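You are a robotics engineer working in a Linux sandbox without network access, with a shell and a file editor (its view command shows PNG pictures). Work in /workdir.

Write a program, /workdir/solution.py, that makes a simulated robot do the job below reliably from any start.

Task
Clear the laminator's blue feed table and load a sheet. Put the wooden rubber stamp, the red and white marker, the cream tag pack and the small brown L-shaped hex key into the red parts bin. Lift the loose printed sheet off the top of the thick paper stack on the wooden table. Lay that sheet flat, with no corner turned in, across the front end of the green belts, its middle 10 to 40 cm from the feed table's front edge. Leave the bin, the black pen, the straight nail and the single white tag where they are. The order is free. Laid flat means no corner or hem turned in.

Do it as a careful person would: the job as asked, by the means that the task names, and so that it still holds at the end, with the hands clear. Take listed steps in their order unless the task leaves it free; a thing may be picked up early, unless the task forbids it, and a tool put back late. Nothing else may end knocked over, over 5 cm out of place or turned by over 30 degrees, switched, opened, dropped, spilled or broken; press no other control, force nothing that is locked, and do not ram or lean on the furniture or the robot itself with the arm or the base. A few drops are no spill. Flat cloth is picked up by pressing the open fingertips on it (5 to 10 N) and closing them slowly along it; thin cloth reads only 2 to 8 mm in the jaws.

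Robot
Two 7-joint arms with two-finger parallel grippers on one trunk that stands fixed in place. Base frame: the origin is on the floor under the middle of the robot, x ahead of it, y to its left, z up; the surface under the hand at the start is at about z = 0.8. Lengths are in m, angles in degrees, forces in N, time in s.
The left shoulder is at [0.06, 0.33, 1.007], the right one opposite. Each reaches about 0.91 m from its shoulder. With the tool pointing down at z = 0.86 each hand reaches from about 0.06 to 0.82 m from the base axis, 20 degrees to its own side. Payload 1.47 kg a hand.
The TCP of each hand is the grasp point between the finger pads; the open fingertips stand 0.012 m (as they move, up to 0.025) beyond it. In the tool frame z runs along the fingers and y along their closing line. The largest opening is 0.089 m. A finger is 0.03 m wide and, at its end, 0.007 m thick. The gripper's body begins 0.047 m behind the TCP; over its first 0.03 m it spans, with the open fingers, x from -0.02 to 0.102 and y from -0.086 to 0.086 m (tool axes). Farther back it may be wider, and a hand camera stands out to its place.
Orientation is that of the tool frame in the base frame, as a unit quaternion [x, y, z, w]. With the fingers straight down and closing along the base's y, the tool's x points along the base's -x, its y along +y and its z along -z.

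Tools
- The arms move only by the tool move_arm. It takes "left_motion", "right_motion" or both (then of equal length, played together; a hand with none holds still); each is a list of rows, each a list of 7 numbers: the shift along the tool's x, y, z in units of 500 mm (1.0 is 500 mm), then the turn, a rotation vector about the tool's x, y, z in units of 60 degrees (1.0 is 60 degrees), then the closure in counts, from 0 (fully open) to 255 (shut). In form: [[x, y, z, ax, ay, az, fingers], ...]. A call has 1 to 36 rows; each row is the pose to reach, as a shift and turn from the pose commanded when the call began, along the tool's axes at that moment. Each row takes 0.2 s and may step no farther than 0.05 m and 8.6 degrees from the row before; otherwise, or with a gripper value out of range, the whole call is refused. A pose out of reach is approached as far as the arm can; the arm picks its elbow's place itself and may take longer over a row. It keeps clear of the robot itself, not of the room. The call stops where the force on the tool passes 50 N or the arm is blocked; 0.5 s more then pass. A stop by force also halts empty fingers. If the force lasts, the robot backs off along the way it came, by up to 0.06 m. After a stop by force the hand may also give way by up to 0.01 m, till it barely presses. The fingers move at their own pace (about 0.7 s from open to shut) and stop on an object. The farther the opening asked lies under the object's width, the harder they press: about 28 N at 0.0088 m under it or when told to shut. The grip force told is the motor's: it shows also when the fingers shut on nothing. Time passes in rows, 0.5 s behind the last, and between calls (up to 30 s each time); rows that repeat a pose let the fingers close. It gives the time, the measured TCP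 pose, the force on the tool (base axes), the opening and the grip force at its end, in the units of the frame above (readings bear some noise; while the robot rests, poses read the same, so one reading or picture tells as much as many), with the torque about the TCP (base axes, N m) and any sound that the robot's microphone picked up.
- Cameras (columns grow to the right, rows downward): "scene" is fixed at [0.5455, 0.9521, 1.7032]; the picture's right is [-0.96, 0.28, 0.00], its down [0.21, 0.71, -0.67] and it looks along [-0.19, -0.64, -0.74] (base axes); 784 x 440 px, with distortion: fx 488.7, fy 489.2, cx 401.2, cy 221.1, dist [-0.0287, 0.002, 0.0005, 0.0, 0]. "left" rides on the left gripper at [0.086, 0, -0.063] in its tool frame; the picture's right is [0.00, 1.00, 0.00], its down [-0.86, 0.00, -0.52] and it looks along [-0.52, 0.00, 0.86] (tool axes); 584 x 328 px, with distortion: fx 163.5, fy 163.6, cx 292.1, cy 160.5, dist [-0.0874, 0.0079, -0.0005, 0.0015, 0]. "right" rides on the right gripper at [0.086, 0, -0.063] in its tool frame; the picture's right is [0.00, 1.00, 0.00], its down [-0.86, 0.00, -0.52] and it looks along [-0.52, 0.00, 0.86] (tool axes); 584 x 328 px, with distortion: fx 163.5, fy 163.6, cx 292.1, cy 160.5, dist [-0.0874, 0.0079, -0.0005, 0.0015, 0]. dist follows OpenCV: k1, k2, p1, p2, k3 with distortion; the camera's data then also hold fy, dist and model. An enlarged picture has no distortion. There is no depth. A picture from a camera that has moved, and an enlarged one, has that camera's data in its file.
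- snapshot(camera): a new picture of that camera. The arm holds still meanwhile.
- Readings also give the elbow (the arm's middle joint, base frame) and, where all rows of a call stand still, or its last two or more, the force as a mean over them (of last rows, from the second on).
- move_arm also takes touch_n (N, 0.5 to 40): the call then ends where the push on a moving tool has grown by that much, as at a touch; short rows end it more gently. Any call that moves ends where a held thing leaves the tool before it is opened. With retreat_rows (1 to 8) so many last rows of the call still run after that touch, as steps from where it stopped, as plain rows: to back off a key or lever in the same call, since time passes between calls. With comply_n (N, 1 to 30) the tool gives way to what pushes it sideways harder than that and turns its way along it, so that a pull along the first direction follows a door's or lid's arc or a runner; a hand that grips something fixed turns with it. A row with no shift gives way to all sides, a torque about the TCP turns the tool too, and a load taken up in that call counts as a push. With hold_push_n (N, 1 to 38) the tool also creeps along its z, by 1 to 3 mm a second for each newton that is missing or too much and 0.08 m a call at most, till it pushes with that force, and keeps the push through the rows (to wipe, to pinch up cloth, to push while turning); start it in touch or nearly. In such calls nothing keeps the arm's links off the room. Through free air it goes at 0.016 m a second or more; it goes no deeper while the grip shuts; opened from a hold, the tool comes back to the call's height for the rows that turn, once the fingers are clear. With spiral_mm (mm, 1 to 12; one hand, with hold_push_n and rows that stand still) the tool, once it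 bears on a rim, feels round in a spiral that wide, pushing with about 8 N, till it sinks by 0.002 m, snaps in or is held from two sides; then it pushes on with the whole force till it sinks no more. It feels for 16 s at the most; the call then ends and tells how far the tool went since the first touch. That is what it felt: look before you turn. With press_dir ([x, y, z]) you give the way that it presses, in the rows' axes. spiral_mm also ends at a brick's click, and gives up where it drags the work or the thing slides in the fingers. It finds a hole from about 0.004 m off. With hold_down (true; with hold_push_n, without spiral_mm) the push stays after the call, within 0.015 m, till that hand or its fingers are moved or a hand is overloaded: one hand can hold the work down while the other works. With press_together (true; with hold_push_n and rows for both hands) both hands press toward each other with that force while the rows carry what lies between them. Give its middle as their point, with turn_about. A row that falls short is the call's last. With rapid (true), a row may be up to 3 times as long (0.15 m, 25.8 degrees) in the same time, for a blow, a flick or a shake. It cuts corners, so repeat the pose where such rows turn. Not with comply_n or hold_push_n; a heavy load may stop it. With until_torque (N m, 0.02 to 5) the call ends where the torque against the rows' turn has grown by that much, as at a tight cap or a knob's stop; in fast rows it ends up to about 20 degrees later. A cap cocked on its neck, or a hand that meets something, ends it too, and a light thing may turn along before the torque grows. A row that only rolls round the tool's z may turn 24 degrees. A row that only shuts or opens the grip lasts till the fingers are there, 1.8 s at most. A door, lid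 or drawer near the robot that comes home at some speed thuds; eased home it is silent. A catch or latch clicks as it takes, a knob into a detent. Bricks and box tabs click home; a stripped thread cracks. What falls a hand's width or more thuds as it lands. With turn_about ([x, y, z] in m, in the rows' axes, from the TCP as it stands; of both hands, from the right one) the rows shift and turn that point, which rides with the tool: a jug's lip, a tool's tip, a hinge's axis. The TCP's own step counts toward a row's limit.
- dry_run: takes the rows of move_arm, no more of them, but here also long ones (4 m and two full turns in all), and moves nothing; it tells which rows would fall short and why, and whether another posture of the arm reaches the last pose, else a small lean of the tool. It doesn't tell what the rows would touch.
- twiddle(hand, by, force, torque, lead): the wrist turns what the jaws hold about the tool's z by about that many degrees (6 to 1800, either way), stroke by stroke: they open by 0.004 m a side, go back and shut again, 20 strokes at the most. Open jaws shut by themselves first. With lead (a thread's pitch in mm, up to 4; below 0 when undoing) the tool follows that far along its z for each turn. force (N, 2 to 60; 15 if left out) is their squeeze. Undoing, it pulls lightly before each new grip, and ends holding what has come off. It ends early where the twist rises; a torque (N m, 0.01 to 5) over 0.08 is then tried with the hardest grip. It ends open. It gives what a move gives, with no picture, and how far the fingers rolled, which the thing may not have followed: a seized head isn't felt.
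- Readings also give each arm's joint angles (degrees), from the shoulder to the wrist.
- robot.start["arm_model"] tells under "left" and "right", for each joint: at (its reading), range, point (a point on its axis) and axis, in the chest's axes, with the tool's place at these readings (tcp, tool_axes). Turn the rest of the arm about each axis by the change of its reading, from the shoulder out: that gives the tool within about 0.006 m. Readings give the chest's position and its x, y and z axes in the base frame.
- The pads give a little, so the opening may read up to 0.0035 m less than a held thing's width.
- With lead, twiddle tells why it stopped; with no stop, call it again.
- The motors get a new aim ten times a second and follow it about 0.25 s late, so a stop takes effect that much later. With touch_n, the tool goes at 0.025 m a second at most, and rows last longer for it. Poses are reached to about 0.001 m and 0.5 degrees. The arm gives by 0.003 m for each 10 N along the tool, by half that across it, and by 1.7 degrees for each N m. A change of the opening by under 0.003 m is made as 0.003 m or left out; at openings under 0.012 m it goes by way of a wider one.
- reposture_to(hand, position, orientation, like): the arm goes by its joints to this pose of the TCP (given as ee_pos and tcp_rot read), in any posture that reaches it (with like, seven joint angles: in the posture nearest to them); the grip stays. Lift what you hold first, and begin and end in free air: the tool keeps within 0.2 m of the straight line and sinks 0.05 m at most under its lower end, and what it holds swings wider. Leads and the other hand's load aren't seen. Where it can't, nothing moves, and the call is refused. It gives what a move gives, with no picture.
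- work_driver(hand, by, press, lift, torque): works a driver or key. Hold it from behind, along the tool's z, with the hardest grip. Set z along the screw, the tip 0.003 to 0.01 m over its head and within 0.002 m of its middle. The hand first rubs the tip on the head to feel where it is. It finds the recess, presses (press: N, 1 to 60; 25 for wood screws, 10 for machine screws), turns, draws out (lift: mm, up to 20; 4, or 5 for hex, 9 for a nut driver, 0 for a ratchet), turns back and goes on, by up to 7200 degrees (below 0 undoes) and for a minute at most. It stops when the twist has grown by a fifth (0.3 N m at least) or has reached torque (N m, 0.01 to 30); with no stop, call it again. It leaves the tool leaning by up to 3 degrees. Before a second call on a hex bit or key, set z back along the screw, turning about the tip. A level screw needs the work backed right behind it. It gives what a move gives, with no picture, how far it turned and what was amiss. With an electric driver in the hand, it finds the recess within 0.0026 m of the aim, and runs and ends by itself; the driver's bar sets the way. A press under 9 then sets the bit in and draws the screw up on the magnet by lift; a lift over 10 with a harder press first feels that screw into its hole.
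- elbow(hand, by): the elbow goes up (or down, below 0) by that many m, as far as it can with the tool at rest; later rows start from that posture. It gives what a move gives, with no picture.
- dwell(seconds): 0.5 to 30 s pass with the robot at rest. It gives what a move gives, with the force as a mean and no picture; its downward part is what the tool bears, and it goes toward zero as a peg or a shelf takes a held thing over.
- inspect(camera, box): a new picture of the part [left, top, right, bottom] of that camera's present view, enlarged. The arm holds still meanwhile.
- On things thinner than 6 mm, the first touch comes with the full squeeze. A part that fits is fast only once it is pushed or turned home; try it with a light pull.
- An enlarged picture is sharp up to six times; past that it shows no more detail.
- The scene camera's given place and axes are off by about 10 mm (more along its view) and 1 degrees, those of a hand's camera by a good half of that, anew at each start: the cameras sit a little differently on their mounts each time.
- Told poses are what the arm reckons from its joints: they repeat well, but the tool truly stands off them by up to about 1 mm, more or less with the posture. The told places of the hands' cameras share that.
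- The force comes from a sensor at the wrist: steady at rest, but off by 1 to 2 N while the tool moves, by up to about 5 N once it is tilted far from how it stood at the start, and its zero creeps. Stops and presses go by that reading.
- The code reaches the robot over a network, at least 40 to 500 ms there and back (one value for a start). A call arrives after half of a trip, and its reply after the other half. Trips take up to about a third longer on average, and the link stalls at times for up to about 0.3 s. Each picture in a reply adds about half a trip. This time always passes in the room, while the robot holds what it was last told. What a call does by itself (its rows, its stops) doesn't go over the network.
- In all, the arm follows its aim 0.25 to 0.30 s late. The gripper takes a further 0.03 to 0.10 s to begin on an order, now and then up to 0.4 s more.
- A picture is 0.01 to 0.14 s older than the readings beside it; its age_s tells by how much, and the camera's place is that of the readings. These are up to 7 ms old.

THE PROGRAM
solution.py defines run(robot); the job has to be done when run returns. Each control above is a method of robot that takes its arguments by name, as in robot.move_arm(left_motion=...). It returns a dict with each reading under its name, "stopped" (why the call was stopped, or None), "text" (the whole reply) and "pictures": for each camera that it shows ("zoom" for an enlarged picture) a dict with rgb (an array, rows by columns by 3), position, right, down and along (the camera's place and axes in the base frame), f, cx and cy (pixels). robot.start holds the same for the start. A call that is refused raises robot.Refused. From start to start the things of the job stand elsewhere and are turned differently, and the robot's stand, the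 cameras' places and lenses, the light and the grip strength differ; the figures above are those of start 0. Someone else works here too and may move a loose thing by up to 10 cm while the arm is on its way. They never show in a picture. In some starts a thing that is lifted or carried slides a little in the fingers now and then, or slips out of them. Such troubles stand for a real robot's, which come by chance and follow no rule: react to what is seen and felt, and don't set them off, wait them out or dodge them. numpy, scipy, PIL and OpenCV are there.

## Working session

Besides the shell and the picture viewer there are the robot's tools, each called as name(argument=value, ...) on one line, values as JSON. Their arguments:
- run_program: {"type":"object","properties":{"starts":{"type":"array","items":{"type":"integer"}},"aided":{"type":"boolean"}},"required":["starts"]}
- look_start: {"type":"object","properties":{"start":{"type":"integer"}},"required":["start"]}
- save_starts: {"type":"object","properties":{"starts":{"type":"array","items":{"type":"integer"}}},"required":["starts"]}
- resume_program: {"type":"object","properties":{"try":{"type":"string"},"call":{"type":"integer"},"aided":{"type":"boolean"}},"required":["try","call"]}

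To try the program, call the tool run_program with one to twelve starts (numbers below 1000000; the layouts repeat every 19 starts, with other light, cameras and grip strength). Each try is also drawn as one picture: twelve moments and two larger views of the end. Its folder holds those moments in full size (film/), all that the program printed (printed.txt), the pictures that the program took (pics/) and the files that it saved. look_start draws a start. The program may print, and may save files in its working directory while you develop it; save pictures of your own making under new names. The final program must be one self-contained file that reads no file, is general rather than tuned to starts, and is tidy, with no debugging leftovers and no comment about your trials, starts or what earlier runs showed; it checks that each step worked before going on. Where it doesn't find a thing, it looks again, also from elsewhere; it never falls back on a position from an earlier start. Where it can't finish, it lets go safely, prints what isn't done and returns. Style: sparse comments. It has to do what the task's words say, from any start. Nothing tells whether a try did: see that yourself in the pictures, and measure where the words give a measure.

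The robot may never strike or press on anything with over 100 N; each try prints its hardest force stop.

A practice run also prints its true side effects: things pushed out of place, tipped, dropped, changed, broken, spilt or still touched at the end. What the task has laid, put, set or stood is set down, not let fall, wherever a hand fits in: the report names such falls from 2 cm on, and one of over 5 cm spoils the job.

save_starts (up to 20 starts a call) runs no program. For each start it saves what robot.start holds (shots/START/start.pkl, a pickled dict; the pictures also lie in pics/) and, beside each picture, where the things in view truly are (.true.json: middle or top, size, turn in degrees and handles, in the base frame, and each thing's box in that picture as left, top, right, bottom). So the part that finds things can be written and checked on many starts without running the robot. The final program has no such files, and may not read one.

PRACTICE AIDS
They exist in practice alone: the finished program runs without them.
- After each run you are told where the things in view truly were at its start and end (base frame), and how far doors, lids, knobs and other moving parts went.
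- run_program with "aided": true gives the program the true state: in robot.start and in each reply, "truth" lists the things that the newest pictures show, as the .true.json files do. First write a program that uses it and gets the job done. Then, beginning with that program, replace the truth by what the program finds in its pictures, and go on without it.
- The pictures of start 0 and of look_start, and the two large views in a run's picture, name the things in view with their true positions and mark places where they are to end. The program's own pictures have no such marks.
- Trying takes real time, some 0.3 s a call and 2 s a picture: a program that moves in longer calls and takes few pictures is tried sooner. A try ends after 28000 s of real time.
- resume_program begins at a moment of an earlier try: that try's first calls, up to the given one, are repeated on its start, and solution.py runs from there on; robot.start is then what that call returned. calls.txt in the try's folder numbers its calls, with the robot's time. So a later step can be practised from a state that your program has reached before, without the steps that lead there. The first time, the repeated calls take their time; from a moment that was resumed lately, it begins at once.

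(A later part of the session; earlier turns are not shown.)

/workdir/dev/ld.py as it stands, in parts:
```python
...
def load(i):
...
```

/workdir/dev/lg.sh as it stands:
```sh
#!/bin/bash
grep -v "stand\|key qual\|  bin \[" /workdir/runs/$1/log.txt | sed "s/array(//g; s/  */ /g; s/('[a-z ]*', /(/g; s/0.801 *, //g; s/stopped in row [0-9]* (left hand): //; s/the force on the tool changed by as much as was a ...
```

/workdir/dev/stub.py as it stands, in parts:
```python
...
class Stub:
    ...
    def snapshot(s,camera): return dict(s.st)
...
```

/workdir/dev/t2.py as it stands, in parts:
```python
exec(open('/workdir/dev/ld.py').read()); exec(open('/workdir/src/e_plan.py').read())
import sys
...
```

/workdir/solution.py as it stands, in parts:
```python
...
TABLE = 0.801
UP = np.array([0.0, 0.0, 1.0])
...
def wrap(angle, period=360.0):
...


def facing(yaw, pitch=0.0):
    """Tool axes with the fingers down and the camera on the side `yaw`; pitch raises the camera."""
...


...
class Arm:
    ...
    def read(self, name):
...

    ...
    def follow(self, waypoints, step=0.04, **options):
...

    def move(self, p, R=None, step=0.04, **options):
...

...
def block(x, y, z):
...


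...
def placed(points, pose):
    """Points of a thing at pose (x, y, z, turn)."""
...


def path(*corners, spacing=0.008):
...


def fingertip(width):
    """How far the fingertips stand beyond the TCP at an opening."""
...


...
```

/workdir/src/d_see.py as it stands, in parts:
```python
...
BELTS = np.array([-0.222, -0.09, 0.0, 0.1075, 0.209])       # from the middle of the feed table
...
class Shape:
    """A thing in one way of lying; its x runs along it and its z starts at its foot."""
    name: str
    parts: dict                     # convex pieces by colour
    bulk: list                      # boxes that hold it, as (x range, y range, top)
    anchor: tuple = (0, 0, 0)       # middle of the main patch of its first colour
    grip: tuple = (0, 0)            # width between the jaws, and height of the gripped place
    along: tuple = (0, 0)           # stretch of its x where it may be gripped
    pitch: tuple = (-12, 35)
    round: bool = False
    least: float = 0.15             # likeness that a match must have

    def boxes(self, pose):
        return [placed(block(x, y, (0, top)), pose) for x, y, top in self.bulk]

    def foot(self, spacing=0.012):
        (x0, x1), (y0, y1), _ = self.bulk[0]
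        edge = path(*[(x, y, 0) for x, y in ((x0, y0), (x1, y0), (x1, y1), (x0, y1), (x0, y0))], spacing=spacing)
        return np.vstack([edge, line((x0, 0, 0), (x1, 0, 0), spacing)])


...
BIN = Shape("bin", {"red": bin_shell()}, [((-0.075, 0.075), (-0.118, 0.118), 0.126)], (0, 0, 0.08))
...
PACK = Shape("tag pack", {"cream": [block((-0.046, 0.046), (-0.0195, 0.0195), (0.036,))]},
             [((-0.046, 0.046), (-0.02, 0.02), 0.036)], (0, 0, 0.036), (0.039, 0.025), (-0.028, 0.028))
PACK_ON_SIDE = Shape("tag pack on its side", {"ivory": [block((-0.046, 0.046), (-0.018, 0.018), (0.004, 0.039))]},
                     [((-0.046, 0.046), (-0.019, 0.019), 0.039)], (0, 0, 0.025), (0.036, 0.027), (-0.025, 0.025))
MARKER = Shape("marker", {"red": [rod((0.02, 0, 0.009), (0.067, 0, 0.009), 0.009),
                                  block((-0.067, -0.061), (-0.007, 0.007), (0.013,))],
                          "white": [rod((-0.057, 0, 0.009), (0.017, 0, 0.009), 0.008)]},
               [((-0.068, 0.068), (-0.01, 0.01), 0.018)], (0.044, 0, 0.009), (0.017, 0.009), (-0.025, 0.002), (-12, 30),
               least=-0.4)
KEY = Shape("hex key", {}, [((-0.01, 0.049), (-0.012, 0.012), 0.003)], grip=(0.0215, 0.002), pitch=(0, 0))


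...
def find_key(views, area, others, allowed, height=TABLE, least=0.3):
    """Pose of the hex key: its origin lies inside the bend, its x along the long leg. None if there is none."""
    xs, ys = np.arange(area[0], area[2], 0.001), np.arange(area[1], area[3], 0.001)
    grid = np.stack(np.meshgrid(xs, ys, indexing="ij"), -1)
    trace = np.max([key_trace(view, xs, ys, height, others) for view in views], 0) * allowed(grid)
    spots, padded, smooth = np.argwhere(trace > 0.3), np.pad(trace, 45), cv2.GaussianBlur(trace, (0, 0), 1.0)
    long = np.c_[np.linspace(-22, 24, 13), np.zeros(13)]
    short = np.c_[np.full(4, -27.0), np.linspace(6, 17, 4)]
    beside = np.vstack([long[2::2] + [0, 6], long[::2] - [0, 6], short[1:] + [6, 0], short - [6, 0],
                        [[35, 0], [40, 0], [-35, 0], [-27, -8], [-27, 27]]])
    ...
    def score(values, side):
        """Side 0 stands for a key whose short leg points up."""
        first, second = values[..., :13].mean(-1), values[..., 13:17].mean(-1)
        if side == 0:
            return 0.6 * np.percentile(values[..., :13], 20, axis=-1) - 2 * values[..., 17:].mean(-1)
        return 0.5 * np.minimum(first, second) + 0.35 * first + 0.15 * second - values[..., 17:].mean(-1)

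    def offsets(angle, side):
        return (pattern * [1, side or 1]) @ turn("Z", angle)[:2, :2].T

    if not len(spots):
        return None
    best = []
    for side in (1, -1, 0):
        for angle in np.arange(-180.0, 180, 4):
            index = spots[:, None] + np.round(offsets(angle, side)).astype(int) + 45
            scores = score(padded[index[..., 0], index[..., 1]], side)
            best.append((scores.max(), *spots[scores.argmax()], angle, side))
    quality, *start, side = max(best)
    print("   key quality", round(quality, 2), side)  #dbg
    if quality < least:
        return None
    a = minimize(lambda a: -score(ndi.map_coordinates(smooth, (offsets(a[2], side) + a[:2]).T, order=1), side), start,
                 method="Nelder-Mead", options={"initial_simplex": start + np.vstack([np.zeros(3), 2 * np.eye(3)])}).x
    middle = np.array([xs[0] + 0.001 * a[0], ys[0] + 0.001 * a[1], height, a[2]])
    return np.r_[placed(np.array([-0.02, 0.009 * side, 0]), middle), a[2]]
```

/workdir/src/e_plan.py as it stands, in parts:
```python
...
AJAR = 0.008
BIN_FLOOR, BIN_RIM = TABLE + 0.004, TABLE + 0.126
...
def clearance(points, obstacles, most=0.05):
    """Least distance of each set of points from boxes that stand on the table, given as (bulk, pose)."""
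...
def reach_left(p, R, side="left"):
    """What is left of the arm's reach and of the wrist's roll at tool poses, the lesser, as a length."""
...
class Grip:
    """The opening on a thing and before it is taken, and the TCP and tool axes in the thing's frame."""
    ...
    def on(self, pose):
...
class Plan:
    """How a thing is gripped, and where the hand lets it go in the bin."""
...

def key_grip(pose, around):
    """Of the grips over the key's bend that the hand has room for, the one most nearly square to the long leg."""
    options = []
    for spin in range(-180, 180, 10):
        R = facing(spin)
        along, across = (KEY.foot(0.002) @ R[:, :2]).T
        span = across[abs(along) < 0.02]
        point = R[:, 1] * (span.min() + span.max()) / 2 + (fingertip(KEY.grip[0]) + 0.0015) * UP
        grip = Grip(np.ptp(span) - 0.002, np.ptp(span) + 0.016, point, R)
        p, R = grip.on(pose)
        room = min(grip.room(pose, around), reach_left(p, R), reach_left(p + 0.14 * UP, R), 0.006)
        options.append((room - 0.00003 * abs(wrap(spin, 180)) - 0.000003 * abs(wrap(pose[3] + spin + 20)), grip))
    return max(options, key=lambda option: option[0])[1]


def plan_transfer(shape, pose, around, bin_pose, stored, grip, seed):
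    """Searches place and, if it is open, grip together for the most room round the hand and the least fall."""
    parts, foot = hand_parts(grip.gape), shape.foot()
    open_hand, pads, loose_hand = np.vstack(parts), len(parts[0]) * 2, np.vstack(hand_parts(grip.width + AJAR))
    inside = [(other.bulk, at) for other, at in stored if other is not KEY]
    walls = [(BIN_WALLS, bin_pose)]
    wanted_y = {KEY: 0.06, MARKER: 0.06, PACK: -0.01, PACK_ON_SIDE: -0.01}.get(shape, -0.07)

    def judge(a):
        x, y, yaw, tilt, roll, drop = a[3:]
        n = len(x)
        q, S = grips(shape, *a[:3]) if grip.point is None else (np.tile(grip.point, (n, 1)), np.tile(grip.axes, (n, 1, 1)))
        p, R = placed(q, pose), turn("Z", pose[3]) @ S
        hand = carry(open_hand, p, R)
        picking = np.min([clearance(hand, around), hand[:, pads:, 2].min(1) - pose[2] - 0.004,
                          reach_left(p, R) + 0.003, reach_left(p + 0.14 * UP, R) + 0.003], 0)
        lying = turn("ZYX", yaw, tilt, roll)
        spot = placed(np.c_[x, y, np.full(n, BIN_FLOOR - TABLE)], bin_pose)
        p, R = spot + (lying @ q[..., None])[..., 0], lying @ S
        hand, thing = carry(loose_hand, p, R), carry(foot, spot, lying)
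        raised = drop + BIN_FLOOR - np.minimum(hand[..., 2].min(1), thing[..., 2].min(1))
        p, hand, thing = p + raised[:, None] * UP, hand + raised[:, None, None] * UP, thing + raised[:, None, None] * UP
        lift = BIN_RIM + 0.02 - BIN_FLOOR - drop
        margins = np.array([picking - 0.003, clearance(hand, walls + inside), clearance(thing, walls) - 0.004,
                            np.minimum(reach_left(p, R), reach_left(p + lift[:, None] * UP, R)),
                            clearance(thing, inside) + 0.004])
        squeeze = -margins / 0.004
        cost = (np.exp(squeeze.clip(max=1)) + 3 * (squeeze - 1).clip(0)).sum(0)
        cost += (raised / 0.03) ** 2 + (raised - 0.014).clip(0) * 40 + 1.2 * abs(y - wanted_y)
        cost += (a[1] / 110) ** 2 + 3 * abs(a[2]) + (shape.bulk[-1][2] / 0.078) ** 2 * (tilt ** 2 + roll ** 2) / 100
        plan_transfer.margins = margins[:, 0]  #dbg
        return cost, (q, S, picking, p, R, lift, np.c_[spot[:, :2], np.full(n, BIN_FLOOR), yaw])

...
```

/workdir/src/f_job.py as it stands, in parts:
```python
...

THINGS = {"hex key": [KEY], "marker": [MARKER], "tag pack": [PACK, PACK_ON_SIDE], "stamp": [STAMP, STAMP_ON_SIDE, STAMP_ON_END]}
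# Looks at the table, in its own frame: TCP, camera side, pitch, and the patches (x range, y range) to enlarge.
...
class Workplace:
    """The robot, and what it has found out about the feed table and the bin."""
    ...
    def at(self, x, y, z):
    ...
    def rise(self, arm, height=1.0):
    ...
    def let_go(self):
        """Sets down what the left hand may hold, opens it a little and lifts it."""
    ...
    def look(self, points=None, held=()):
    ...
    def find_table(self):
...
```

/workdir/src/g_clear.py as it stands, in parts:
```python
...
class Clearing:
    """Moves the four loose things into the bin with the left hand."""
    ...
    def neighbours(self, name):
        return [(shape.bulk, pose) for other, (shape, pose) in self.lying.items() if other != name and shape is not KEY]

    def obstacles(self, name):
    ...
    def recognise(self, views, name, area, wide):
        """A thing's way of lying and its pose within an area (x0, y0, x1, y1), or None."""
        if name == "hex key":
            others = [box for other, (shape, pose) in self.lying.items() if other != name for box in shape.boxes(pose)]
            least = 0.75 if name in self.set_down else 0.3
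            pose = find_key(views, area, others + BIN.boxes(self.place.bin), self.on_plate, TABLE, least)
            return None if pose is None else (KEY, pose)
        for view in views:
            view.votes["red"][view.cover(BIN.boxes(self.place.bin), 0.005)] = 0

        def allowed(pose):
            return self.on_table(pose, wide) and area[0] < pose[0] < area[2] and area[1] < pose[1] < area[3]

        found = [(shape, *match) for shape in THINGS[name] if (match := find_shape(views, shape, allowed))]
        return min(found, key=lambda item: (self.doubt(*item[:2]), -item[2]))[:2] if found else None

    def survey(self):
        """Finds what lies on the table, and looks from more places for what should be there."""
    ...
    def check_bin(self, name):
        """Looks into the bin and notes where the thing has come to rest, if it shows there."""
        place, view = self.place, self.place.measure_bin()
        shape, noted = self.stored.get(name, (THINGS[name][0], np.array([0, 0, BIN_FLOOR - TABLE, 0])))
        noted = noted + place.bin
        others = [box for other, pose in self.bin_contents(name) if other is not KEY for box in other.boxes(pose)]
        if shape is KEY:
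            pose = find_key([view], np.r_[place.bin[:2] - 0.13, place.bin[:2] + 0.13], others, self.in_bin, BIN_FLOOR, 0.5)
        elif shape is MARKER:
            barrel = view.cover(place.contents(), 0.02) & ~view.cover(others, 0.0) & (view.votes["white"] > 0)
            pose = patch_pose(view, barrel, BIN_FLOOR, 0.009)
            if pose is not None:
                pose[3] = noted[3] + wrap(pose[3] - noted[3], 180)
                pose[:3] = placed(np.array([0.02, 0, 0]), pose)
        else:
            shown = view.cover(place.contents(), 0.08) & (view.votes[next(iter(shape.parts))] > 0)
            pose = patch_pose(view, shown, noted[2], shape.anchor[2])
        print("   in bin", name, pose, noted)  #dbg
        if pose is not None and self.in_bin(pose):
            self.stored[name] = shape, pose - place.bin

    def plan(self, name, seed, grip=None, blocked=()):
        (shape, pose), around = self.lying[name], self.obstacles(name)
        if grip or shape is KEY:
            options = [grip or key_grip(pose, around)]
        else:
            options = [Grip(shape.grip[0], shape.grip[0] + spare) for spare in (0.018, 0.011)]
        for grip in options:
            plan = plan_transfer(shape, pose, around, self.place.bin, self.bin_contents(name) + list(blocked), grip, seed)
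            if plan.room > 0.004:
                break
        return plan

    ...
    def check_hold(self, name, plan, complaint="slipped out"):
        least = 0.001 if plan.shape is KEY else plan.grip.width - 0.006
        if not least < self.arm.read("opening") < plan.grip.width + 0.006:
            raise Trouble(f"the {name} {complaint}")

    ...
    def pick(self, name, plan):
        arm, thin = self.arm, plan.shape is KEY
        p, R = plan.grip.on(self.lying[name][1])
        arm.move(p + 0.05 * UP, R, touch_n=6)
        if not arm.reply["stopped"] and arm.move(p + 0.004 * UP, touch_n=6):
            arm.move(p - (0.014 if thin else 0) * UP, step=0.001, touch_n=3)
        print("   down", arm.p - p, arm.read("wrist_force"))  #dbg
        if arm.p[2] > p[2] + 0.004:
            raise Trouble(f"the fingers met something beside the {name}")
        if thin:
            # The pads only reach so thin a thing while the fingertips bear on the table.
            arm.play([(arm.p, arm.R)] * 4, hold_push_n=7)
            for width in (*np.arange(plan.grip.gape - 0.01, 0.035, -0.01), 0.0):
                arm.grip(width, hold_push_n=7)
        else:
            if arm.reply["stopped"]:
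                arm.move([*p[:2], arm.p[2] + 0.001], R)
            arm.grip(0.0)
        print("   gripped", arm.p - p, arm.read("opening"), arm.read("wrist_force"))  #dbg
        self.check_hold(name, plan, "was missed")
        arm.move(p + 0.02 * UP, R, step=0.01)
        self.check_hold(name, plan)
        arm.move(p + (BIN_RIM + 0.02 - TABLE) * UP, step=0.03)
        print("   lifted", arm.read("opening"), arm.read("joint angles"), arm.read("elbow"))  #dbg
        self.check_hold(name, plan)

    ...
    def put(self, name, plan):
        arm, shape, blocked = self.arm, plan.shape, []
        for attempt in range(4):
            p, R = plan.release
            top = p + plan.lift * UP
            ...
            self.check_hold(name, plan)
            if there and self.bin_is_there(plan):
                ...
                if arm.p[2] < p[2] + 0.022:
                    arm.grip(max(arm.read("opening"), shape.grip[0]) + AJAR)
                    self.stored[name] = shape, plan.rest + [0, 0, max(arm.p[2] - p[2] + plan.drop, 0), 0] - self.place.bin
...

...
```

```bash
cd /workdir && grep -n "table" runs/027_start19/log.txt | head -2; dev/lg.sh 027_start19 200 | tail -75; ls runs/027_start19; wc -l runs/027_start19/calls.txt
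```

```text
7:table 0.19100000000000006 0.11607956844580378 [ 3.7273  2.6548 -3.5785 -8.1569  1.4499 11.3596] [1.0382 1.     0.9815]
 short [0.5347 0.048 0.8241] [0.534, 0.0479, 0.8471] [-22.0, 36.2, 68.0, 122.9, -90.0, 59.1, 24.5]
 raked [-0.0007 -0.0001 0.0227] [-0.6, -0.5, 0.0]
survey {'hex key': ([ 0.5754, 0.1475, -34.7081]))}
plan hex key [ 227. 0. 0. -4. -34. -155. 1. 12. 34.] [ 4. 6. 11. 27. 4.] 160 0.051
close hex key [-1.3787 -7.4031 0. -4.6931] 
 stop left touch [0.5752, 0.1409, 0.8783] [-2.7, 0.1, 1.2] 0.0508
 down [-0.0011 -0.0006 0.0508] [-2.7, 0.1, 1.2]
Trying again: the fingers met something beside the hex key.
 in bin hex key [ 0.6954 0.1207 0.805 100.17 ] [ 0.7145 0.1159 0.805 -1.3528]
survey {'hex key': ([ 0.5755, 0.1467, -33.3423]))}
plan hex key [-125. 0. 0. -16. -59. 123. 7. -7. 30.] [-4. 8. 11. 40. 3.] -130 0.074
 stop left touch[0.6082, 0.1576, 0.8223] [-0.3, -0.2, 0.2] 0.0
 rake hex key [-0.0002 0.0001 -0.0021] [0.6084 0.1575 0.8244] [-0.0884 -0.0884 0. ] [ 0.2588 -0.9659 0. ] [ 0.5947 0.1593 -0.788 ] [-24.8, 31.2, 49.6, 121.5, -94.2, 39.7, 18.8]
 raked [0.0026 0.0011 0.0005] [2.1, 0.6, 6.3]
survey {'hex key': ([ 0.5042, 0.0739, -33.5301]))}
plan hex key [ 87. 0. 0. -41. -10. -1. 0. 0. 19.] [31. 3. 13. 31. 5.] 0 0.04
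close hex key [ 1.2588 -2.2315 0. 0.7298] 
 stop left touch [0.5062, 0.0729, 0.8259] [-0.1, -0.2, -0.2] 0.0396
 down [ 0.0008 0.0012 -0.0016] [-0.1, -0.2, -0.2]
 gripped [ 0.0008 0.0012 -0.0016] 0.0 [-0.6, 0.5, 5.7]
Trying again: the hex key was missed.
 in bin hex key [ 0.692 0.1209 0.805 90. ] [ 0.713 0.1149 0.805 -1.3528]
survey {'hex key': ([ 0.5042, 0.0739, -33.042 ]))}
plan hex key [-167. 0. 0. -41. -10. -1. 0. 0. 19.] [29. 3. 13. 32. 5.] 0 0.04
close hex key [ 2.0903 -2.4129 0. -0.197 ] 
 stop left touch [0.5063, 0.0717, 0.8257] [-0.4, 0.1, 0.3] 0.04
 down [-0. 0.0002 -0.0018] [-0.4, 0.1, 0.3]
 gripped [-0. 0.0002 -0.0018] 0.0 [0.4, -0.6, 6.9]
Trying again: the hex key was missed.
 in bin hex key [ 0.6927 0.1213 0.805 91.7637] [ 0.7135 0.1154 0.805 -1.3528]
survey {'hex key': ([ 0.5013, 0.0694, -31.4938]))}
plan hex key [-67. 0. 0. 5. -22. -84. -29. -0. 25.] [31. 3. 38. 43. 4.] 0 0.04
close hex key [ 1.4585 -2.0763 0. 0.5255] 
 stop left touch [0.5026, 0.0682, 0.8254] [-0.6, -0.6, 0.2] 0.04
 down [-0.0002 0.0009 -0.0021] [-0.6, -0.6, 0.2]
 gripped [-0.0002 0.0009 -0.0021] 0.0216 [-1.2, 1.4, 7.8]
 lifted 0.0216 [-88.5, -20.0, 111.5, 105.3, 19.6, 68.4, -14.4] [0.106, 0.211, 1.276]
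Trying again: DROPPED hex key at [0.5999 0.085 0.9813].
 in bin hex key [ 0.6778 0.1668 0.805 -63.5401] [ 0.7135 0.1154 0.805 -1.3528]
survey {'hex key': ([ 0.5515, 0.0833, 123.4155]))}
plan hex key [-15. 0. 0. -5. -32. 136. 9. 0. 31.] [ 9. 5. 16. 32. 5.] -180 0.04
close hex key [ 0.7784 -1.8976 0. 1.0019] 
 stop left touch [0.5523, 0.081, 0.8256] [-0.1, -0.2, 0.1] 0.04
 down [ 0. -0.0004 -0.0019] [-0.1, -0.2, 0.1]
 gripped [ 0.0024 -0.0005 0.0013] 0.0 [1.6, 0.5, 6.9]
Trying again: the hex key was missed.
 in bin hex key [ 0.6769 0.1662 0.805 -63.3402] [ 0.713 0.1154 0.805 -1.3528]
survey {'hex key': ([ 0.5462, 0.0783, 126.2796]))}
plan hex key [-105. 0. 0. -5. -33. 136. 9. 0. 32.] [10. 5. 15. 30. 5.] -180 0.04
close hex key [ 0.3724 -2.7489 0. -0.1512] 
 stop left touch [0.5464, 0.0754, 0.8255] [-0.4, -0.4, 0.3] 0.0403
 down [-0.0001 -0.0001 -0.002 ] [-0.4, -0.4, 0.3]
 gripped [ 0.0028 -0.0005 0.0007] 0.0 [2.4, -0.3, 6.7]
Trying again: the hex key was missed.
 in bin hex key [ 0.6764 0.1657 0.805 -62.6894] [ 0.7135 0.1149 0.805 -1.3528]
survey {'hex key': ([ 0.5408, 0.0744, 119.2835]))}
plan hex key [119. 0. 0. -4. -33. 135. 10. 0. 30.] [26. 5. 16. 33. 4.] -180 0.04
close hex key [ 0.2055 -0.8395 0. 1.9802] 
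 stop left touch [0.5413, 0.0735, 0.8257] [-0.4, -0.4, 0.2] 0.04
 down [ 0.0003 -0.0001 -0.0018] [-0.4, -0.4, 0.2]
 gripped [ 0.0031 -0.0001 0.0005] 0.0 [2.5, 0.2, 6.9]
Trying again: the hex key was missed.
 in bin hex key [ 0.6745 0.1646 0.805 -59.0863] [ 0.7135 0.1149 0.805 -1.3528]
survey {'hex key': ([ 0.5407, 0.0742, 123.4164]))}
Not done: the hex key is not in the bin.
END scene rubber stamp [0.709, 0.055, 0.821]
END scene parts bin [0.714, 0.115, 0.864]
END scene hex key [0.535, 0.088, 0.803]
END scene outsize tag pack [0.733, 0.144, 0.835]
END scene marker pen [0.711, 0.117, 0.815]
END left rubber stamp [0.709, 0.055, 0.821]
END left parts bin [0.714, 0.115, 0.864]
END left hex key [0.535, 0.088, 0.803]
END left outsize tag pack [0.733, 0.144, 0.835]
END left marker pen [0.711, 0.117, 0.815]
calls.txt
film
film.png
log.txt
pics
printed.txt
solution.py
489 runs/027_start19/calls.txt
```

```bash
cd /workdir && cat dev/ld.py; cat dev/e8.py dev/e9.py | head -90; ls shots | head -30; python3 -c "
import json,glob
d=json.load(open(sorted(glob.glob('shots/0/*.true.json')+glob.glob('shots/0/pics/*.true.json')+glob.glob('pics/*.true.json'))[0]))
for t in (d if isinstance(d,list) else d.get('things',d)): print(t)
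" | cut -c1-260
```

```text
exec(''.join(open(f'/workdir/src/{n}.py').read() for n in('a_head','c_view','d_see','d_sheet')))
import pickle,glob,time,json
from PIL import Image
np.set_printoptions(precision=1,suppress=True,linewidth=220)
def load(i):
    D=pickle.load(open(f'/workdir/runs/006_start{i}/D.pkl','rb')); T=D.pop('truth'); x0,y0,_=T['feed belts']['top']; xf=x0-0.25
    V={k:View(d[0]) for k,d in D.items()}
    for k,d in D.items(): V[k].hand=[q@d[2].T+d[1] for q in hand_parts(d[3])[:5]]
    white=table_white([V['A'],V['B']],xf,y0)
    m,mid=calibrate([V[k] for k in('A','B','C','D','Az0','Az1','Bz0','Cz0','S1')],white,xf,y0)
    for v in V.values(): v.correct(m); colours(v,white)
    return V,T,xf,y0,white,m,mid
def tpose(T,n): return np.r_[T[n]['centre'][:2],TABLE,T[n]['yaw']]
def draw(v,shape,pose,img=None,k=3,col=(255,255,0)):
    if img is None: img=cv2.resize(v.rgb,None,fx=k,fy=k,interpolation=cv2.INTER_CUBIC)
    for ps in shape.parts.values():
        for p in ps:
            uv=(v.project(placed(p,pose))+0.5)*k-0.5
            cv2.polylines(img,[cv2.convexHull(np.round(uv).astype(np.int32))],True,col,1)
    return img
def classimg(v):
    c=v.classes; o=np.zeros((v.h,v.w,3),np.uint8)+60
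    for n,col in dict(white=(220,220,220),cream=(255,240,150),wood=(170,110,40),red=(255,0,0)).items(): o[c[n]]=col
    o[v.hidden]=o[v.hidden]//2+np.array([0,0,100],np.uint8)
    return o
def save(ims,cols,f='/workdir/m.png'):
    ims=[np.dstack([i]*3) if i.ndim==2 else i for i in ims]
    h=max(i.shape[0] for i in ims); w=max(i.shape[1] for i in ims)
    M=np.zeros((h*((len(ims)+cols-1)//cols),w*cols,3),np.uint8)
    for k,i in enumerate(ims): M[k//cols*h:k//cols*h+i.shape[0],k%cols*w:k%cols*w+i.shape[1]]=i
    Image.fromarray(M).save(f)
def run(robot):
    import sys, pickle; sys.stdout = open("log.txt", "w", 1); np.set_printoptions(precision=3, suppress=True, linewidth=200)
    place = Workplace(robot); place.find_table(); c=Clearing(place); c.survey(); arm=place.left
    D=[]
    def truth(r): return {t['name']:t for t in r['truth'] if 'centre' in t}
    def shots():
        out=[]
        for spot,yaw,pitch,patches in LOOKS:
            place.stand(spot,yaw,pitch)
            for patch in patches:
                v=place.look(place.patch(*patch)); out.append(v.__dict__)
        T=truth(robot.snapshot(camera='left')); D.append((out,T,place.front,place.middle,place.bin))
        pickle.dump(D,open('D.pkl','wb'))
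        for n in ('rubber stamp','outsize tag pack'): print(n,{k:v for k,v in T.get(n,{}).items() if k not in('name','box')})
    mode=int(round(place.eye.white[0]*1000))%2
    for name,spot in (('stamp',(0.36,-0.02)),('tag pack',(0.2,0.1))):
        shape,pose=c.lying[name]
        q,S=grips(shape,np.zeros(1),np.zeros(1),np.zeros(1))
        p,R=placed(q[0],pose),turn('Z',pose[3]+(90 if name=='stamp' and MODE(place) else 0))@S[0]
        if abs(wrap(heading(R[:,0])))>100: R=turn('Z',180)@R
        arm.width=0.06; place.rise(arm); arm.move([*p[:2],1.0],R); arm.move(p,touch_n=5); arm.grip(0); arm.move([*p[:2],0.97])
        if name=='tag pack': p=place.at(0.2,0.1,0) if not MODE(place) else place.at(0.17,0.06,0); arm.move([*p[:2],0.97],facing(0))
        arm.move([*p[:2],0.97],facing(0)); arm.move([*p[:2],0.93],turn('X',60 if name=='stamp' else 72)@facing(0),step=0.02)
        arm.move([*p[:2],0.85],touch_n=3); arm.grip(0.08 if name=='stamp' else 0.046); arm.move(arm.p-0.06*arm.R[:,2]*[1,1,0],step=0.01 if name=='stamp' else 0.04); arm.move([*p[:2],1.02]); arm.move(arm.p,facing(0))
    shots()
    print(c.run())
def MODE(place): return place.middle>0.14
def run(robot):
    import sys, pickle; sys.stdout = open("log.txt", "w", 1); np.set_printoptions(precision=3, suppress=True, linewidth=200)
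    place = Workplace(robot); place.find_table(); c=Clearing(place); arm=place.left
    D=[]
    def truth(r): return {t['name']:t for t in r['truth'] if 'centre' in t}
    def shots():
        out=[]
        for spot,yaw,pitch,patches in LOOKS:
            place.stand(spot,yaw,pitch)
            for patch in patches:
                v=place.look(place.patch(*patch)); out.append(v.__dict__)
        T=truth(robot.snapshot(camera='left')); D.append((out,T,place.front,place.middle,place.bin))
        pickle.dump(D,open('D.pkl','wb')); print(T['outsize tag pack']); return T['outsize tag pack']
    for k,tilt in enumerate((-100,-112,-125)):
        t=truth(robot.snapshot(camera='left'))['outsize tag pack']
        if 45<t['tilt']<135: break
        p=np.r_[t['centre'][:2],0.838]; R=facing(wrap(t['yaw'],180))
        arm.width=0.06; place.rise(arm); arm.move([*p[:2],1.0],R); arm.move(p,touch_n=5); arm.grip(0); arm.move([*p[:2],1.0])
        p=place.at(0.16,-0.02,1.0)
        arm.move(p,facing(0)); arm.move(p,turn('X',-tilt*0.5)@facing(0)); arm.move(p,turn('X',-tilt)@facing(0))
        arm.move([*p[:2],0.93+0.0035*(abs(tilt)-100)],touch_n=3); arm.grip(0.05)
        q=arm.p-0.07*arm.R[:,2]*[1,1,0]; arm.play([(q,arm.R)]*3,rapid=True)
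        arm.move([*arm.p[:2],1.08]); arm.move(p+0.08*UP,turn('X',50)@facing(0)); arm.move(arm.p,facing(0))
        shots()
    c.survey(); name='tag pack'
    if name in c.lying:
        plan=c.plan(name,0)
        try: c.pick(name,plan); c.put(name,plan)
        except Trouble as t: print(t)
0
1
10
11
12
13
14
15
16
17
18
2
3
4
5
6
7
8
9
{'name': 'rubber stamp', 'centre': [0.51, -0.108, 0.84], 'size': [0.062, 0.032, 0.078], 'yaw': -102.0, 'tilt': 0, 'foot_top_z': [0.801, 0.879], 'handles': [[0.51, -0.108, 0.862]], 'box': [188, 148, 208, 165]}
{'name': 'parts bin', 'centre': [0.73, 0.11, 0.864], 'size': [0.15, 0.235, 0.125], 'yaw': 0.0, 'tilt': 0, 'foot_top_z': [0.802, 0.927], 'handles': [[0.73, -0.004, 0.866]], 'box': [223, 182, 288, 229]}
{'name': 'hex key', 'centre': [0.545, 0.225, 0.803], 'size': [0.049, 0.049, 0.003], 'yaw': 74.0, 'tilt': 0, 'foot_top_z': [0.801, 0.805]}
{'name': 'outsize tag pack', 'centre': [0.335, -0.037, 0.819], 'size': [0.092, 0.039, 0.036], 'yaw': -83.0, 'tilt': 0, 'foot_top_z': [0.801, 0.837], 'box': [187, 97, 223, 116]}
{'name': 'marker pen', 'centre': [0.44, -0.02, 0.809], 'size': [0.135, 0.02, 0.018], 'yaw': 0.0, 'tilt': 0, 'foot_top_z': [0.8, 0.818], 'box': [211, 116, 225, 153]}
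{'name': 'printed sheet', 'centre': [0.395, 0.711, 1.048], 'corners': [[0.59, 0.518, 1.048], [0.499, 0.966, 1.048], [0.2, 0.905, 1.048], [0.291, 0.457, 1.048]], 'top_z': 1.048, 'own_corners': [[0.2, 0.905, 1.048], [0.291, 0.457, 1.048], [0.59, 0.518, 1.048], [
{'name': 'feed belts', 'top': [0.44, 0.115, 0.802], 'size': [0.48, 0.32], 'yaw': -90.0}
```

```bash
cd /workdir && cp -r src dev/src_027 && python3 - <<'E'
import re
def sub(f,a,b,n=1):
    s=open(f).read(); assert s.count(a)>=1,(f,a); 
    if n==1: assert s.count(a)==1,(f,a,s.count(a))
    open(f,'w').write(s.replace(a,b))
d='src/d_see.py'
sub(d,'''    least: float = 0.15             # likeness that a match must have

''','''    least: float = 0.15             # likeness that a match must have
    berth: float = -0.07            # place along the bin that is kept for it

    @property
    def thin(self):
        return self.bulk[0][2] < 0.005

''')
sub(d,'''(0.039, 0.025), (-0.028, 0.028))''','''(0.039, 0.025), (-0.028, 0.028), berth=-0.01)''')
sub(d,'''(0.036, 0.027), (-0.025, 0.025))''','''(0.036, 0.027), (-0.025, 0.025), berth=-0.01)''')
sub(d,'''               least=-0.4)
KEY = Shape("hex key", {}, [((-0.01, 0.049), (-0.012, 0.012), 0.003)], grip=(0.0215, 0.002), pitch=(0, 0))
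''','''               least=-0.4, berth=0.06)
# The hex key's short leg points to the left (1), to the right (-1) or up (0).
KEYS = {side: Shape("hex key", {"brown": [path((0.027, 0, 0), (-0.027, 0, 0), (-0.027, 0.019 * side, 0), spacing=0.002)]},
                    [((-0.03, 0.029), (min(0.021 * side, -0.003), max(0.021 * side, 0.003)), 0.003)], pitch=(0, 0), berth=0.06)
        for side in (1, -1, 0)}
''')
sub(d,'''    """Pose of the hex key: its origin lies inside the bend, its x along the long leg. None if there is none."""''',
'''    """Shape and pose of the hex key, or None."""''')
sub(d,'''        """Side 0 stands for a key whose short leg points up."""
''','')
sub(d,"for side in (1, -1, 0):\n        for angle","for side in KEYS:\n        for angle")
sub(d,'''    middle = np.array([xs[0] + 0.001 * a[0], ys[0] + 0.001 * a[1], height, a[2]])
    return np.r_[placed(np.array([-0.02, 0.009 * side, 0]), middle), a[2]]
''','''    return KEYS[side], np.array([xs[0] + 0.001 * a[0], ys[0] + 0.001 * a[1], height, a[2]])
''')
e='src/e_plan.py'
s=open(e).read()
a=s.index('def key_grip'); b=s.index('def plan_transfer')
s=s[:a]+'''def key_grips(shape, pose, around, middle):
    """Grips over the key's bend or on its long leg, best first: with room, square, and with no belt lifting a fingertip."""
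    def on_belt(points):
        return 0.023 - abs(placed(points, pose)[:, 1:2] - middle - BELTS).min(1)

    legs, options = shape.parts["brown"][0], []
    for x, spins in [(x, range(-180, 180, 10)) for x in (-0.028, -0.02, -0.014)] + [(x, (0, 180)) for x in (-0.004, 0.005, 0.014, 0.022)]:
        for spin in spins:
            R = facing(spin)
            centre = np.array([x, legs[-1, 1] / 2 * (x < -0.01), 0])
            along, across = ((legs - centre) @ R[:, :2]).T
            between = abs(along) < 0.02
            low, high = across[between].min() - 0.0015, across[between].max() + 0.0015
            centre += R[:, 1] * (low + high) / 2
            width = min(high - low, 0.022)
            grip = Grip(high - low, high - low + 0.018, centre + (fingertip(width) + 0.0015) * UP, R)
            tips = block((-0.015, 0.015), np.linspace(-1, 1, 5) * (width / 2 + 0.007), (0,)) @ R.T + centre
            level = max(-on_belt(tips).max(), on_belt(legs[between]).min())
            p, R = grip.on(pose)
            room = min(grip.room(pose, around), reach_left(p, R), reach_left(p + 0.14 * UP, R), 0.006)
            worth = room + 0.5 * np.clip(level, -0.003, 0.003) - 0.00005 * abs(wrap(spin, 180)) - 0.05 * abs(x + 0.02)
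            grip.note = (x, spin, round(level * 1000, 1), round(room * 1000, 1))  #dbg
            options.append((worth - 0.000003 * abs(wrap(pose[3] + spin + 20)), grip))
    return [grip for _, grip in sorted(options, key=lambda option: -option[0])]


'''+s[b:]
s=s.replace("if other is not KEY]","if not other.thin]")
s=s.replace('''    wanted_y = {KEY: 0.06, MARKER: 0.06, PACK: -0.01, PACK_ON_SIDE: -0.01}.get(shape, -0.07)\n''','').replace("abs(y - wanted_y)","abs(y - shape.berth)")
open(e,'w').write(s)
sub('src/f_job.py','"hex key": [KEY]','"hex key": [KEYS[1]]')
g='src/g_clear.py'
sub(g,"and shape is not KEY]","and not shape.thin]")
sub(g,'''            pose = find_key(views, area, others + BIN.boxes(self.place.bin), self.on_plate, TABLE, least)
            return None if pose is None else (KEY, pose)
''','''            return find_key(views, area, others + BIN.boxes(self.place.bin), self.on_plate, TABLE, least)
''')
sub(g,"if other is not KEY for","if not other.thin for")
sub(g,'''        if shape is KEY:
            pose = find_key([view], np.r_[place.bin[:2] - 0.13, place.bin[:2] + 0.13], others, self.in_bin, BIN_FLOOR, 0.5)
''','''        if shape.thin:
            area = np.r_[place.bin[:2] - 0.13, place.bin[:2] + 0.13]
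            shape, pose = find_key([view], area, others, self.in_bin, BIN_FLOOR, 0.5) or (shape, None)
''')
sub(g,'''        if grip or shape is KEY:
            options = [grip or key_grip(pose, around)]
''','''        if grip or shape.thin:
            options = [grip or key_grips(shape, pose, around, self.place.middle)[0]]
''')
sub(g,"0.001 if plan.shape is KEY else","0.001 if plan.shape.thin else")
sub(g,"self.arm, plan.shape is KEY","self.arm, plan.shape.thin")
sub(g,"max(arm.read(\"opening\"), shape.grip[0]) + AJAR","max(arm.read(\"opening\"), plan.grip.width) + AJAR")
sub(g,'''            if shape is KEY:
                arm.move([*end[:2], arm.p[2]], R, step=0.005, hold_push_n=6, press_dir=(-R[2]).tolist())
            else:
                arm.move(arm.p + 0.003 * UP, R)
                arm.move([*end[:2], arm.p[2]], R, touch_n=8)
''','''            arm.move(arm.p + (0.001 if shape.thin else 0.003) * UP, R)
            arm.move([*end[:2], arm.p[2]], R, touch_n=3 if shape.thin else 8)
''')
E
grep -n "KEY\b" src/*.py
cat > dev/e14.py <<'E'


def run(robot):
    import sys; sys.stdout = open("log.txt", "w", 1); np.set_printoptions(precision=4, suppress=True, linewidth=200)
    place = Workplace(robot); place.find_table(); c = Clearing(place); c.survey(); arm = place.left
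    rng = np.random.default_rng(int(robot.start["pictures"]["left"]["rgb"].sum()))
    name = "hex key"
    def truth():
        return [t for t in robot.snapshot(camera="left")["truth"] if t["name"] == name]
    for k in range(14):
        shape, pose = c.lying[name]
        around = c.obstacles(name)
        g = key_grips(shape, pose, around, place.middle)[0]
        p, R = g.on(pose)
        place.rise(arm); arm.width = g.gape; arm.follow([([*p[:2], 0.985], R), (p + 0.07 * UP, R)])
        view = place.look(np.vstack(shape.boxes(pose))[:, None] + block((-0.02, 0.02), (-0.02, 0.02), (0,)))
        found = c.recognise([view], name, np.r_[pose[:2] - 0.075, pose[:2] + 0.075], True)
        if not found:
            c.survey()
            if name not in c.lying: break
            continue
        c.lying[name] = shape, pose = found
        options = key_grips(shape, pose, around, place.middle)
        single = [g for g in options if g.note[0] > -0.01]
        g = single[0] if k % 2 and single[0].note[3] > 3 else options[0]
        p, R = g.on(pose)
        arm.width = g.gape; arm.follow([([*arm.p[:2], 0.985], arm.R), ([*p[:2], 0.985], R), (p + 0.07 * UP, R)] if Rot.from_matrix(R.T @ arm.R).magnitude() > 0.3 else [(p + 0.07 * UP, R)])
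        plan = Plan(shape, g, 0, None, 0, 0, None)
        info = f"TRY {k} side {[s for s in KEYS if KEYS[s] is shape]} y {1000*(pose[1]-place.middle):.0f} yaw {pose[3]:.0f} {g.note} best {options[0].note}"
        try:
            c.pick(name, plan)
            print(info, "OK", arm.read("opening"))
        except Trouble as t:
            print(info, "FAIL", t, arm.read("opening"))
            place.let_go()
            continue
        for _ in range(300):
            new = np.r_[place.at(rng.uniform(0.15, 0.38), rng.uniform(-0.13, 0.17), TABLE), rng.uniform(-180, 180)]
            p, R = g.on(new)
            if clearance(placed(shape.foot(), new)[None], around)[0] > 0.045 and g.room(new, around) > 0.01 and reach_left(p + 0.16 * UP, R) > 0.02: break
        arm.follow([([*arm.p[:2], 0.985], arm.R), ([*p[:2], 0.985], R), (p + 0.012 * UP, R)])
        print("   carried", arm.read("opening"))
        arm.move(p - 0.003 * UP, step=0.002, touch_n=3)
        arm.grip(arm.read("opening") + 0.012); arm.move(arm.p + 0.04 * UP, step=0.01)
        c.lying[name] = shape, new
E
cat src/[a-y]_*.py dev/e14.py > solution.py; python3 -m pyflakes solution.py
```

```text
python3.13: No module named pyflakes
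```

run_program(starts=[0,1,3,4], aided=true)

```text
start 0: the program ran to its end; ended at 451 s after 225 calls; force stops 1, the hardest at 50 N; side effects: none; picture: runs/028_start0/film.png
truly, at the start (base frame, m): rubber stamp middle [0.51, -0.108, 0.84], turned -102.0 degrees; parts bin middle [0.73, 0.11, 0.864], turned 0.0 degrees; hex key middle [0.545, 0.225, 0.803], turned 74.0 degrees; outsize tag pack middle [0.335, -0.037, 0.819], turned -83.0 degrees; marker pen middle [0.44, -0.02, 0.809], turned 0.0 degrees; printed sheet middle [0.395, 0.711, 1.048], its own corners [[0.2, 0.905, 1.048], [0.291, 0.457, 1.048], [0.59, 0.518, 1.048], [0.499, 0.966, 1.048]], 100% lying open; feed belts top [0.44, 0.115, 0.802], turned -90.0 degrees
truly, at the end (base frame, m): rubber stamp middle [0.51, -0.108, 0.84], turned -102.0 degrees; parts bin middle [0.73, 0.11, 0.864], turned 0.0 degrees; hex key middle [0.376, 0.093, 0.803], turned 56.0 degrees; outsize tag pack middle [0.335, -0.037, 0.819], turned -83.0 degrees; marker pen middle [0.44, -0.02, 0.809], turned 0.0 degrees; printed sheet middle [0.395, 0.711, 1.048], its own corners [[0.2, 0.905, 1.048], [0.291, 0.457, 1.048], [0.59, 0.518, 1.048], [0.499, 0.966, 1.048]], 100% lying open; feed belts top [0.44, 0.115, 0.802], turned -90.0 degrees; front belt roller middle [0.254, 0.116, 0.774], turned to 0.0 degrees (shut 0.0, open 360.0); blank tag middle [0.486, 0.411, 0.8], its own corners [[0.434, 0.421, 0.8], [0.443, 0.38, 0.8], [0.539, 0.401, 0.8], [0.53, 0.442, 0.8]], 100% lying open; pen cap middle [0.551, 0.393, 0.805], turned -89.0 degrees; side guide middle [0.575, 0.397, 0.823], slid to 0.0 (shut 0.0, open 0.03); pen middle [0.599, 0.393, 0.804], turned -89.0 degrees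; guide clamp screw middle [0.5, 0.488, 0.859], turned to 0.0 degrees (shut 0.0, open 180.0)
truly, parts that move: front belt roller turns from 0 (shut) to 360 (open) degrees: 0 at the start, 0 to 0 on the way, 0 at the end; side guide slides from 0 (shut) to 30 (open) mm: 0 at the start, 0 to 0 on the way, 0 at the end; guide clamp screw turns from 0 (shut) to 180 (open) degrees: 0 at the start, 0 to 0 on the way, 0 at the end; knee stop slides from 0 (shut) to 8 (open) mm: 0 at the start, 0 to 0 on the way, 0 at the end; conveyor belts slides from 0 (shut) to 500000 (open) mm: 0 at the start, 0 to 0.1 on the way, 0.1 at the end

start 1: the program ran to its end; ended at 378 s after 187 calls; force stops 1, the hardest at 50 N; side effects: none; picture: runs/028_start1/film.png
truly, at the start (base frame, m): rubber stamp middle [0.5, 0.326, 0.84], turned -81.0 degrees; parts bin middle [0.73, 0.21, 0.864], turned 0.0 degrees; hex key middle [0.587, 0.32, 0.803], turned -29.0 degrees; outsize tag pack middle [0.322, 0.209, 0.819], turned -11.0 degrees; marker pen middle [0.468, 0.05, 0.809], turned 161.0 degrees; printed sheet middle [0.395, 0.811, 1.048], its own corners [[0.2, 1.005, 1.048], [0.291, 0.557, 1.048], [0.59, 0.618, 1.048], [0.499, 1.066, 1.048]], 100% lying open; feed belts top [0.44, 0.215, 0.802], turned -90.0 degrees
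truly, at the end (base frame, m): rubber stamp middle [0.5, 0.326, 0.84], turned -81.0 degrees; parts bin middle [0.73, 0.21, 0.864], turned 0.0 degrees; hex key middle [0.501, 0.173, 0.802], turned -140.0 degrees; outsize tag pack middle [0.322, 0.209, 0.819], turned -11.0 degrees; marker pen middle [0.468, 0.05, 0.809], turned 161.0 degrees; printed sheet middle [0.395, 0.811, 1.048], its own corners [[0.2, 1.005, 1.048], [0.291, 0.557, 1.048], [0.59, 0.618, 1.048], [0.499, 1.066, 1.048]], 100% lying open; feed belts top [0.44, 0.215, 0.802], turned -90.0 degrees; front belt roller middle [0.254, 0.216, 0.774], turned to 0.0 degrees (shut 0.0, open 360.0); pen cap middle [0.551, 0.493, 0.805], turned -89.0 degrees; side guide middle [0.576, 0.497, 0.823], slid to 0.0 (shut 0.0, open 0.03); blank tag middle [0.487, 0.511, 0.8], its own corners [[0.434, 0.521, 0.8], [0.443, 0.48, 0.8], [0.539, 0.501, 0.8], [0.53, 0.542, 0.8]], 100% lying open; pen middle [0.599, 0.493, 0.804], turned -89.0 degrees; nail middle [0.592, 0.53, 0.801], turned -32.0 degrees; guide clamp screw middle [0.5, 0.588, 0.859], turned to 0.0 degrees (shut 0.0, open 180.0)
truly, parts that move: front belt roller turns from 0 (shut) to 360 (open) degrees: 0 at the start, 0 to 0 on the way, 0 at the end; side guide slides from 0 (shut) to 30 (open) mm: 0 at the start, 0 to 0 on the way, 0 at the end; guide clamp screw turns from 0 (shut) to 180 (open) degrees: 0 at the start, 0 to 0 on the way, 0 at the end; conveyor belts slides from 0 (shut) to 500000 (open) mm: 0 at the start, 0 to 0.1 on the way, 0.1 at the end

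start 3: the program ran to its end; ended at 470 s after 230 calls; force stops 0; side effects: none; picture: runs/028_start3/film.png
truly, at the start (base frame, m): rubber stamp middle [0.53, 0.07, 0.84], turned -90.0 degrees; parts bin middle [0.73, 0.11, 0.864], turned 0.0 degrees; hex key middle [0.432, 0.107, 0.803], turned -90.0 degrees; outsize tag pack middle [0.32, 0.17, 0.819], turned -90.0 degrees; marker pen middle [0.44, -0.02, 0.809], turned 0.0 degrees; printed sheet middle [0.395, 0.711, 1.048], its own corners [[0.2, 0.905, 1.048], [0.291, 0.457, 1.048], [0.59, 0.518, 1.048], [0.499, 0.966, 1.048]], 100% lying open; feed belts top [0.44, 0.115, 0.802], turned -90.0 degrees
truly, at the end (base frame, m): rubber stamp middle [0.53, 0.07, 0.84], turned -90.0 degrees; parts bin middle [0.73, 0.11, 0.864], turned 0.0 degrees; hex key middle [0.446, 0.182, 0.802], turned -148.0 degrees; outsize tag pack middle [0.32, 0.17, 0.819], turned -90.0 degrees; marker pen middle [0.44, -0.02, 0.809], turned 0.0 degrees; printed sheet middle [0.395, 0.711, 1.048], its own corners [[0.2, 0.905, 1.048], [0.291, 0.457, 1.048], [0.59, 0.518, 1.048], [0.499, 0.966, 1.048]], 100% lying open; feed belts top [0.44, 0.115, 0.802], turned -90.0 degrees; front belt roller middle [0.254, 0.116, 0.774], turned to 0.0 degrees (shut 0.0, open 360.0); blank tag middle [0.487, 0.411, 0.8], its own corners [[0.434, 0.421, 0.8], [0.443, 0.38, 0.8], [0.539, 0.401, 0.8], [0.53, 0.442, 0.8]], 100% lying open; pen cap middle [0.551, 0.393, 0.805], turned -89.0 degrees; side guide middle [0.576, 0.397, 0.823], slid to 0.0 (shut 0.0, open 0.03); pen middle [0.599, 0.393, 0.804], turned -89.0 degrees; nail middle [0.592, 0.43, 0.801], turned -32.0 degrees; guide clamp screw middle [0.5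, 0.488, 0.859], turned to 0.0 degrees (shut 0.0, open 180.0)
truly, parts that move: front belt roller turns from 0 (shut) to 360 (open) degrees: 0 at the start, 0 to 0 on the way, 0 at the end; side guide slides from 0 (shut) to 30 (open) mm: 0 at the start, 0 to 0 on the way, 0 at the end; guide clamp screw turns from 0 (shut) to 180 (open) degrees: 0 at the start, 0 to 0 on the way, 0 at the end

start 4: the program ran to its end; ended at 328 s after 186 calls; force stops 3, the hardest at 50 N; side effects: none; picture: runs/028_start4/film.png
truly, at the start (base frame, m): rubber stamp middle [0.563, 0.269, 0.84], turned -76.0 degrees; parts bin middle [0.73, 0.16, 0.864], turned 0.0 degrees; hex key middle [0.417, 0.071, 0.803], turned -66.0 degrees; outsize tag pack middle [0.524, 0.213, 0.819], turned -26.0 degrees; marker pen middle [0.396, -0.002, 0.809], turned -171.0 degrees; printed sheet middle [0.395, 0.761, 1.048], its own corners [[0.2, 0.955, 1.048], [0.291, 0.507, 1.048], [0.59, 0.568, 1.048], [0.499, 1.016, 1.048]], 100% lying open; feed belts top [0.44, 0.165, 0.802], turned -90.0 degrees
truly, at the end (base frame, m): rubber stamp middle [0.563, 0.269, 0.84], turned -76.0 degrees; parts bin middle [0.73, 0.16, 0.864], turned 0.0 degrees; hex key middle [0.444, 0.112, 0.802], turned 37.0 degrees; outsize tag pack middle [0.524, 0.213, 0.819], turned -26.0 degrees; marker pen middle [0.396, -0.002, 0.809], turned -171.0 degrees; printed sheet middle [0.395, 0.761, 1.048], its own corners [[0.2, 0.955, 1.048], [0.291, 0.507, 1.048], [0.59, 0.568, 1.048], [0.499, 1.016, 1.048]], 100% lying open; feed belts top [0.44, 0.165, 0.802], turned -90.0 degrees; front belt roller middle [0.254, 0.166, 0.774], turned to 0.0 degrees (shut 0.0, open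 360.0); pen cap middle [0.551, 0.443, 0.805], turned -89.0 degrees; side guide middle [0.576, 0.447, 0.823], slid to 0.0 (shut 0.0, open 0.03); blank tag middle [0.487, 0.461, 0.8], its own corners [[0.434, 0.471, 0.8], [0.443, 0.43, 0.8], [0.539, 0.451, 0.8], [0.53, 0.492, 0.8]], 100% lying open; pen middle [0.599, 0.443, 0.804], turned -89.0 degrees
truly, parts that move: front belt roller turns from 0 (shut) to 360 (open) degrees: 0 at the start, 0 to 0 on the way, 0 at the end; side guide slides from 0 (shut) to 30 (open) mm: 0 at the start, 0 to 0 on the way, 0 at the end; guide clamp screw turns from 0 (shut) to 180 (open) degrees: 0 at the start, 0 to 0 on the way, 0 at the end
```

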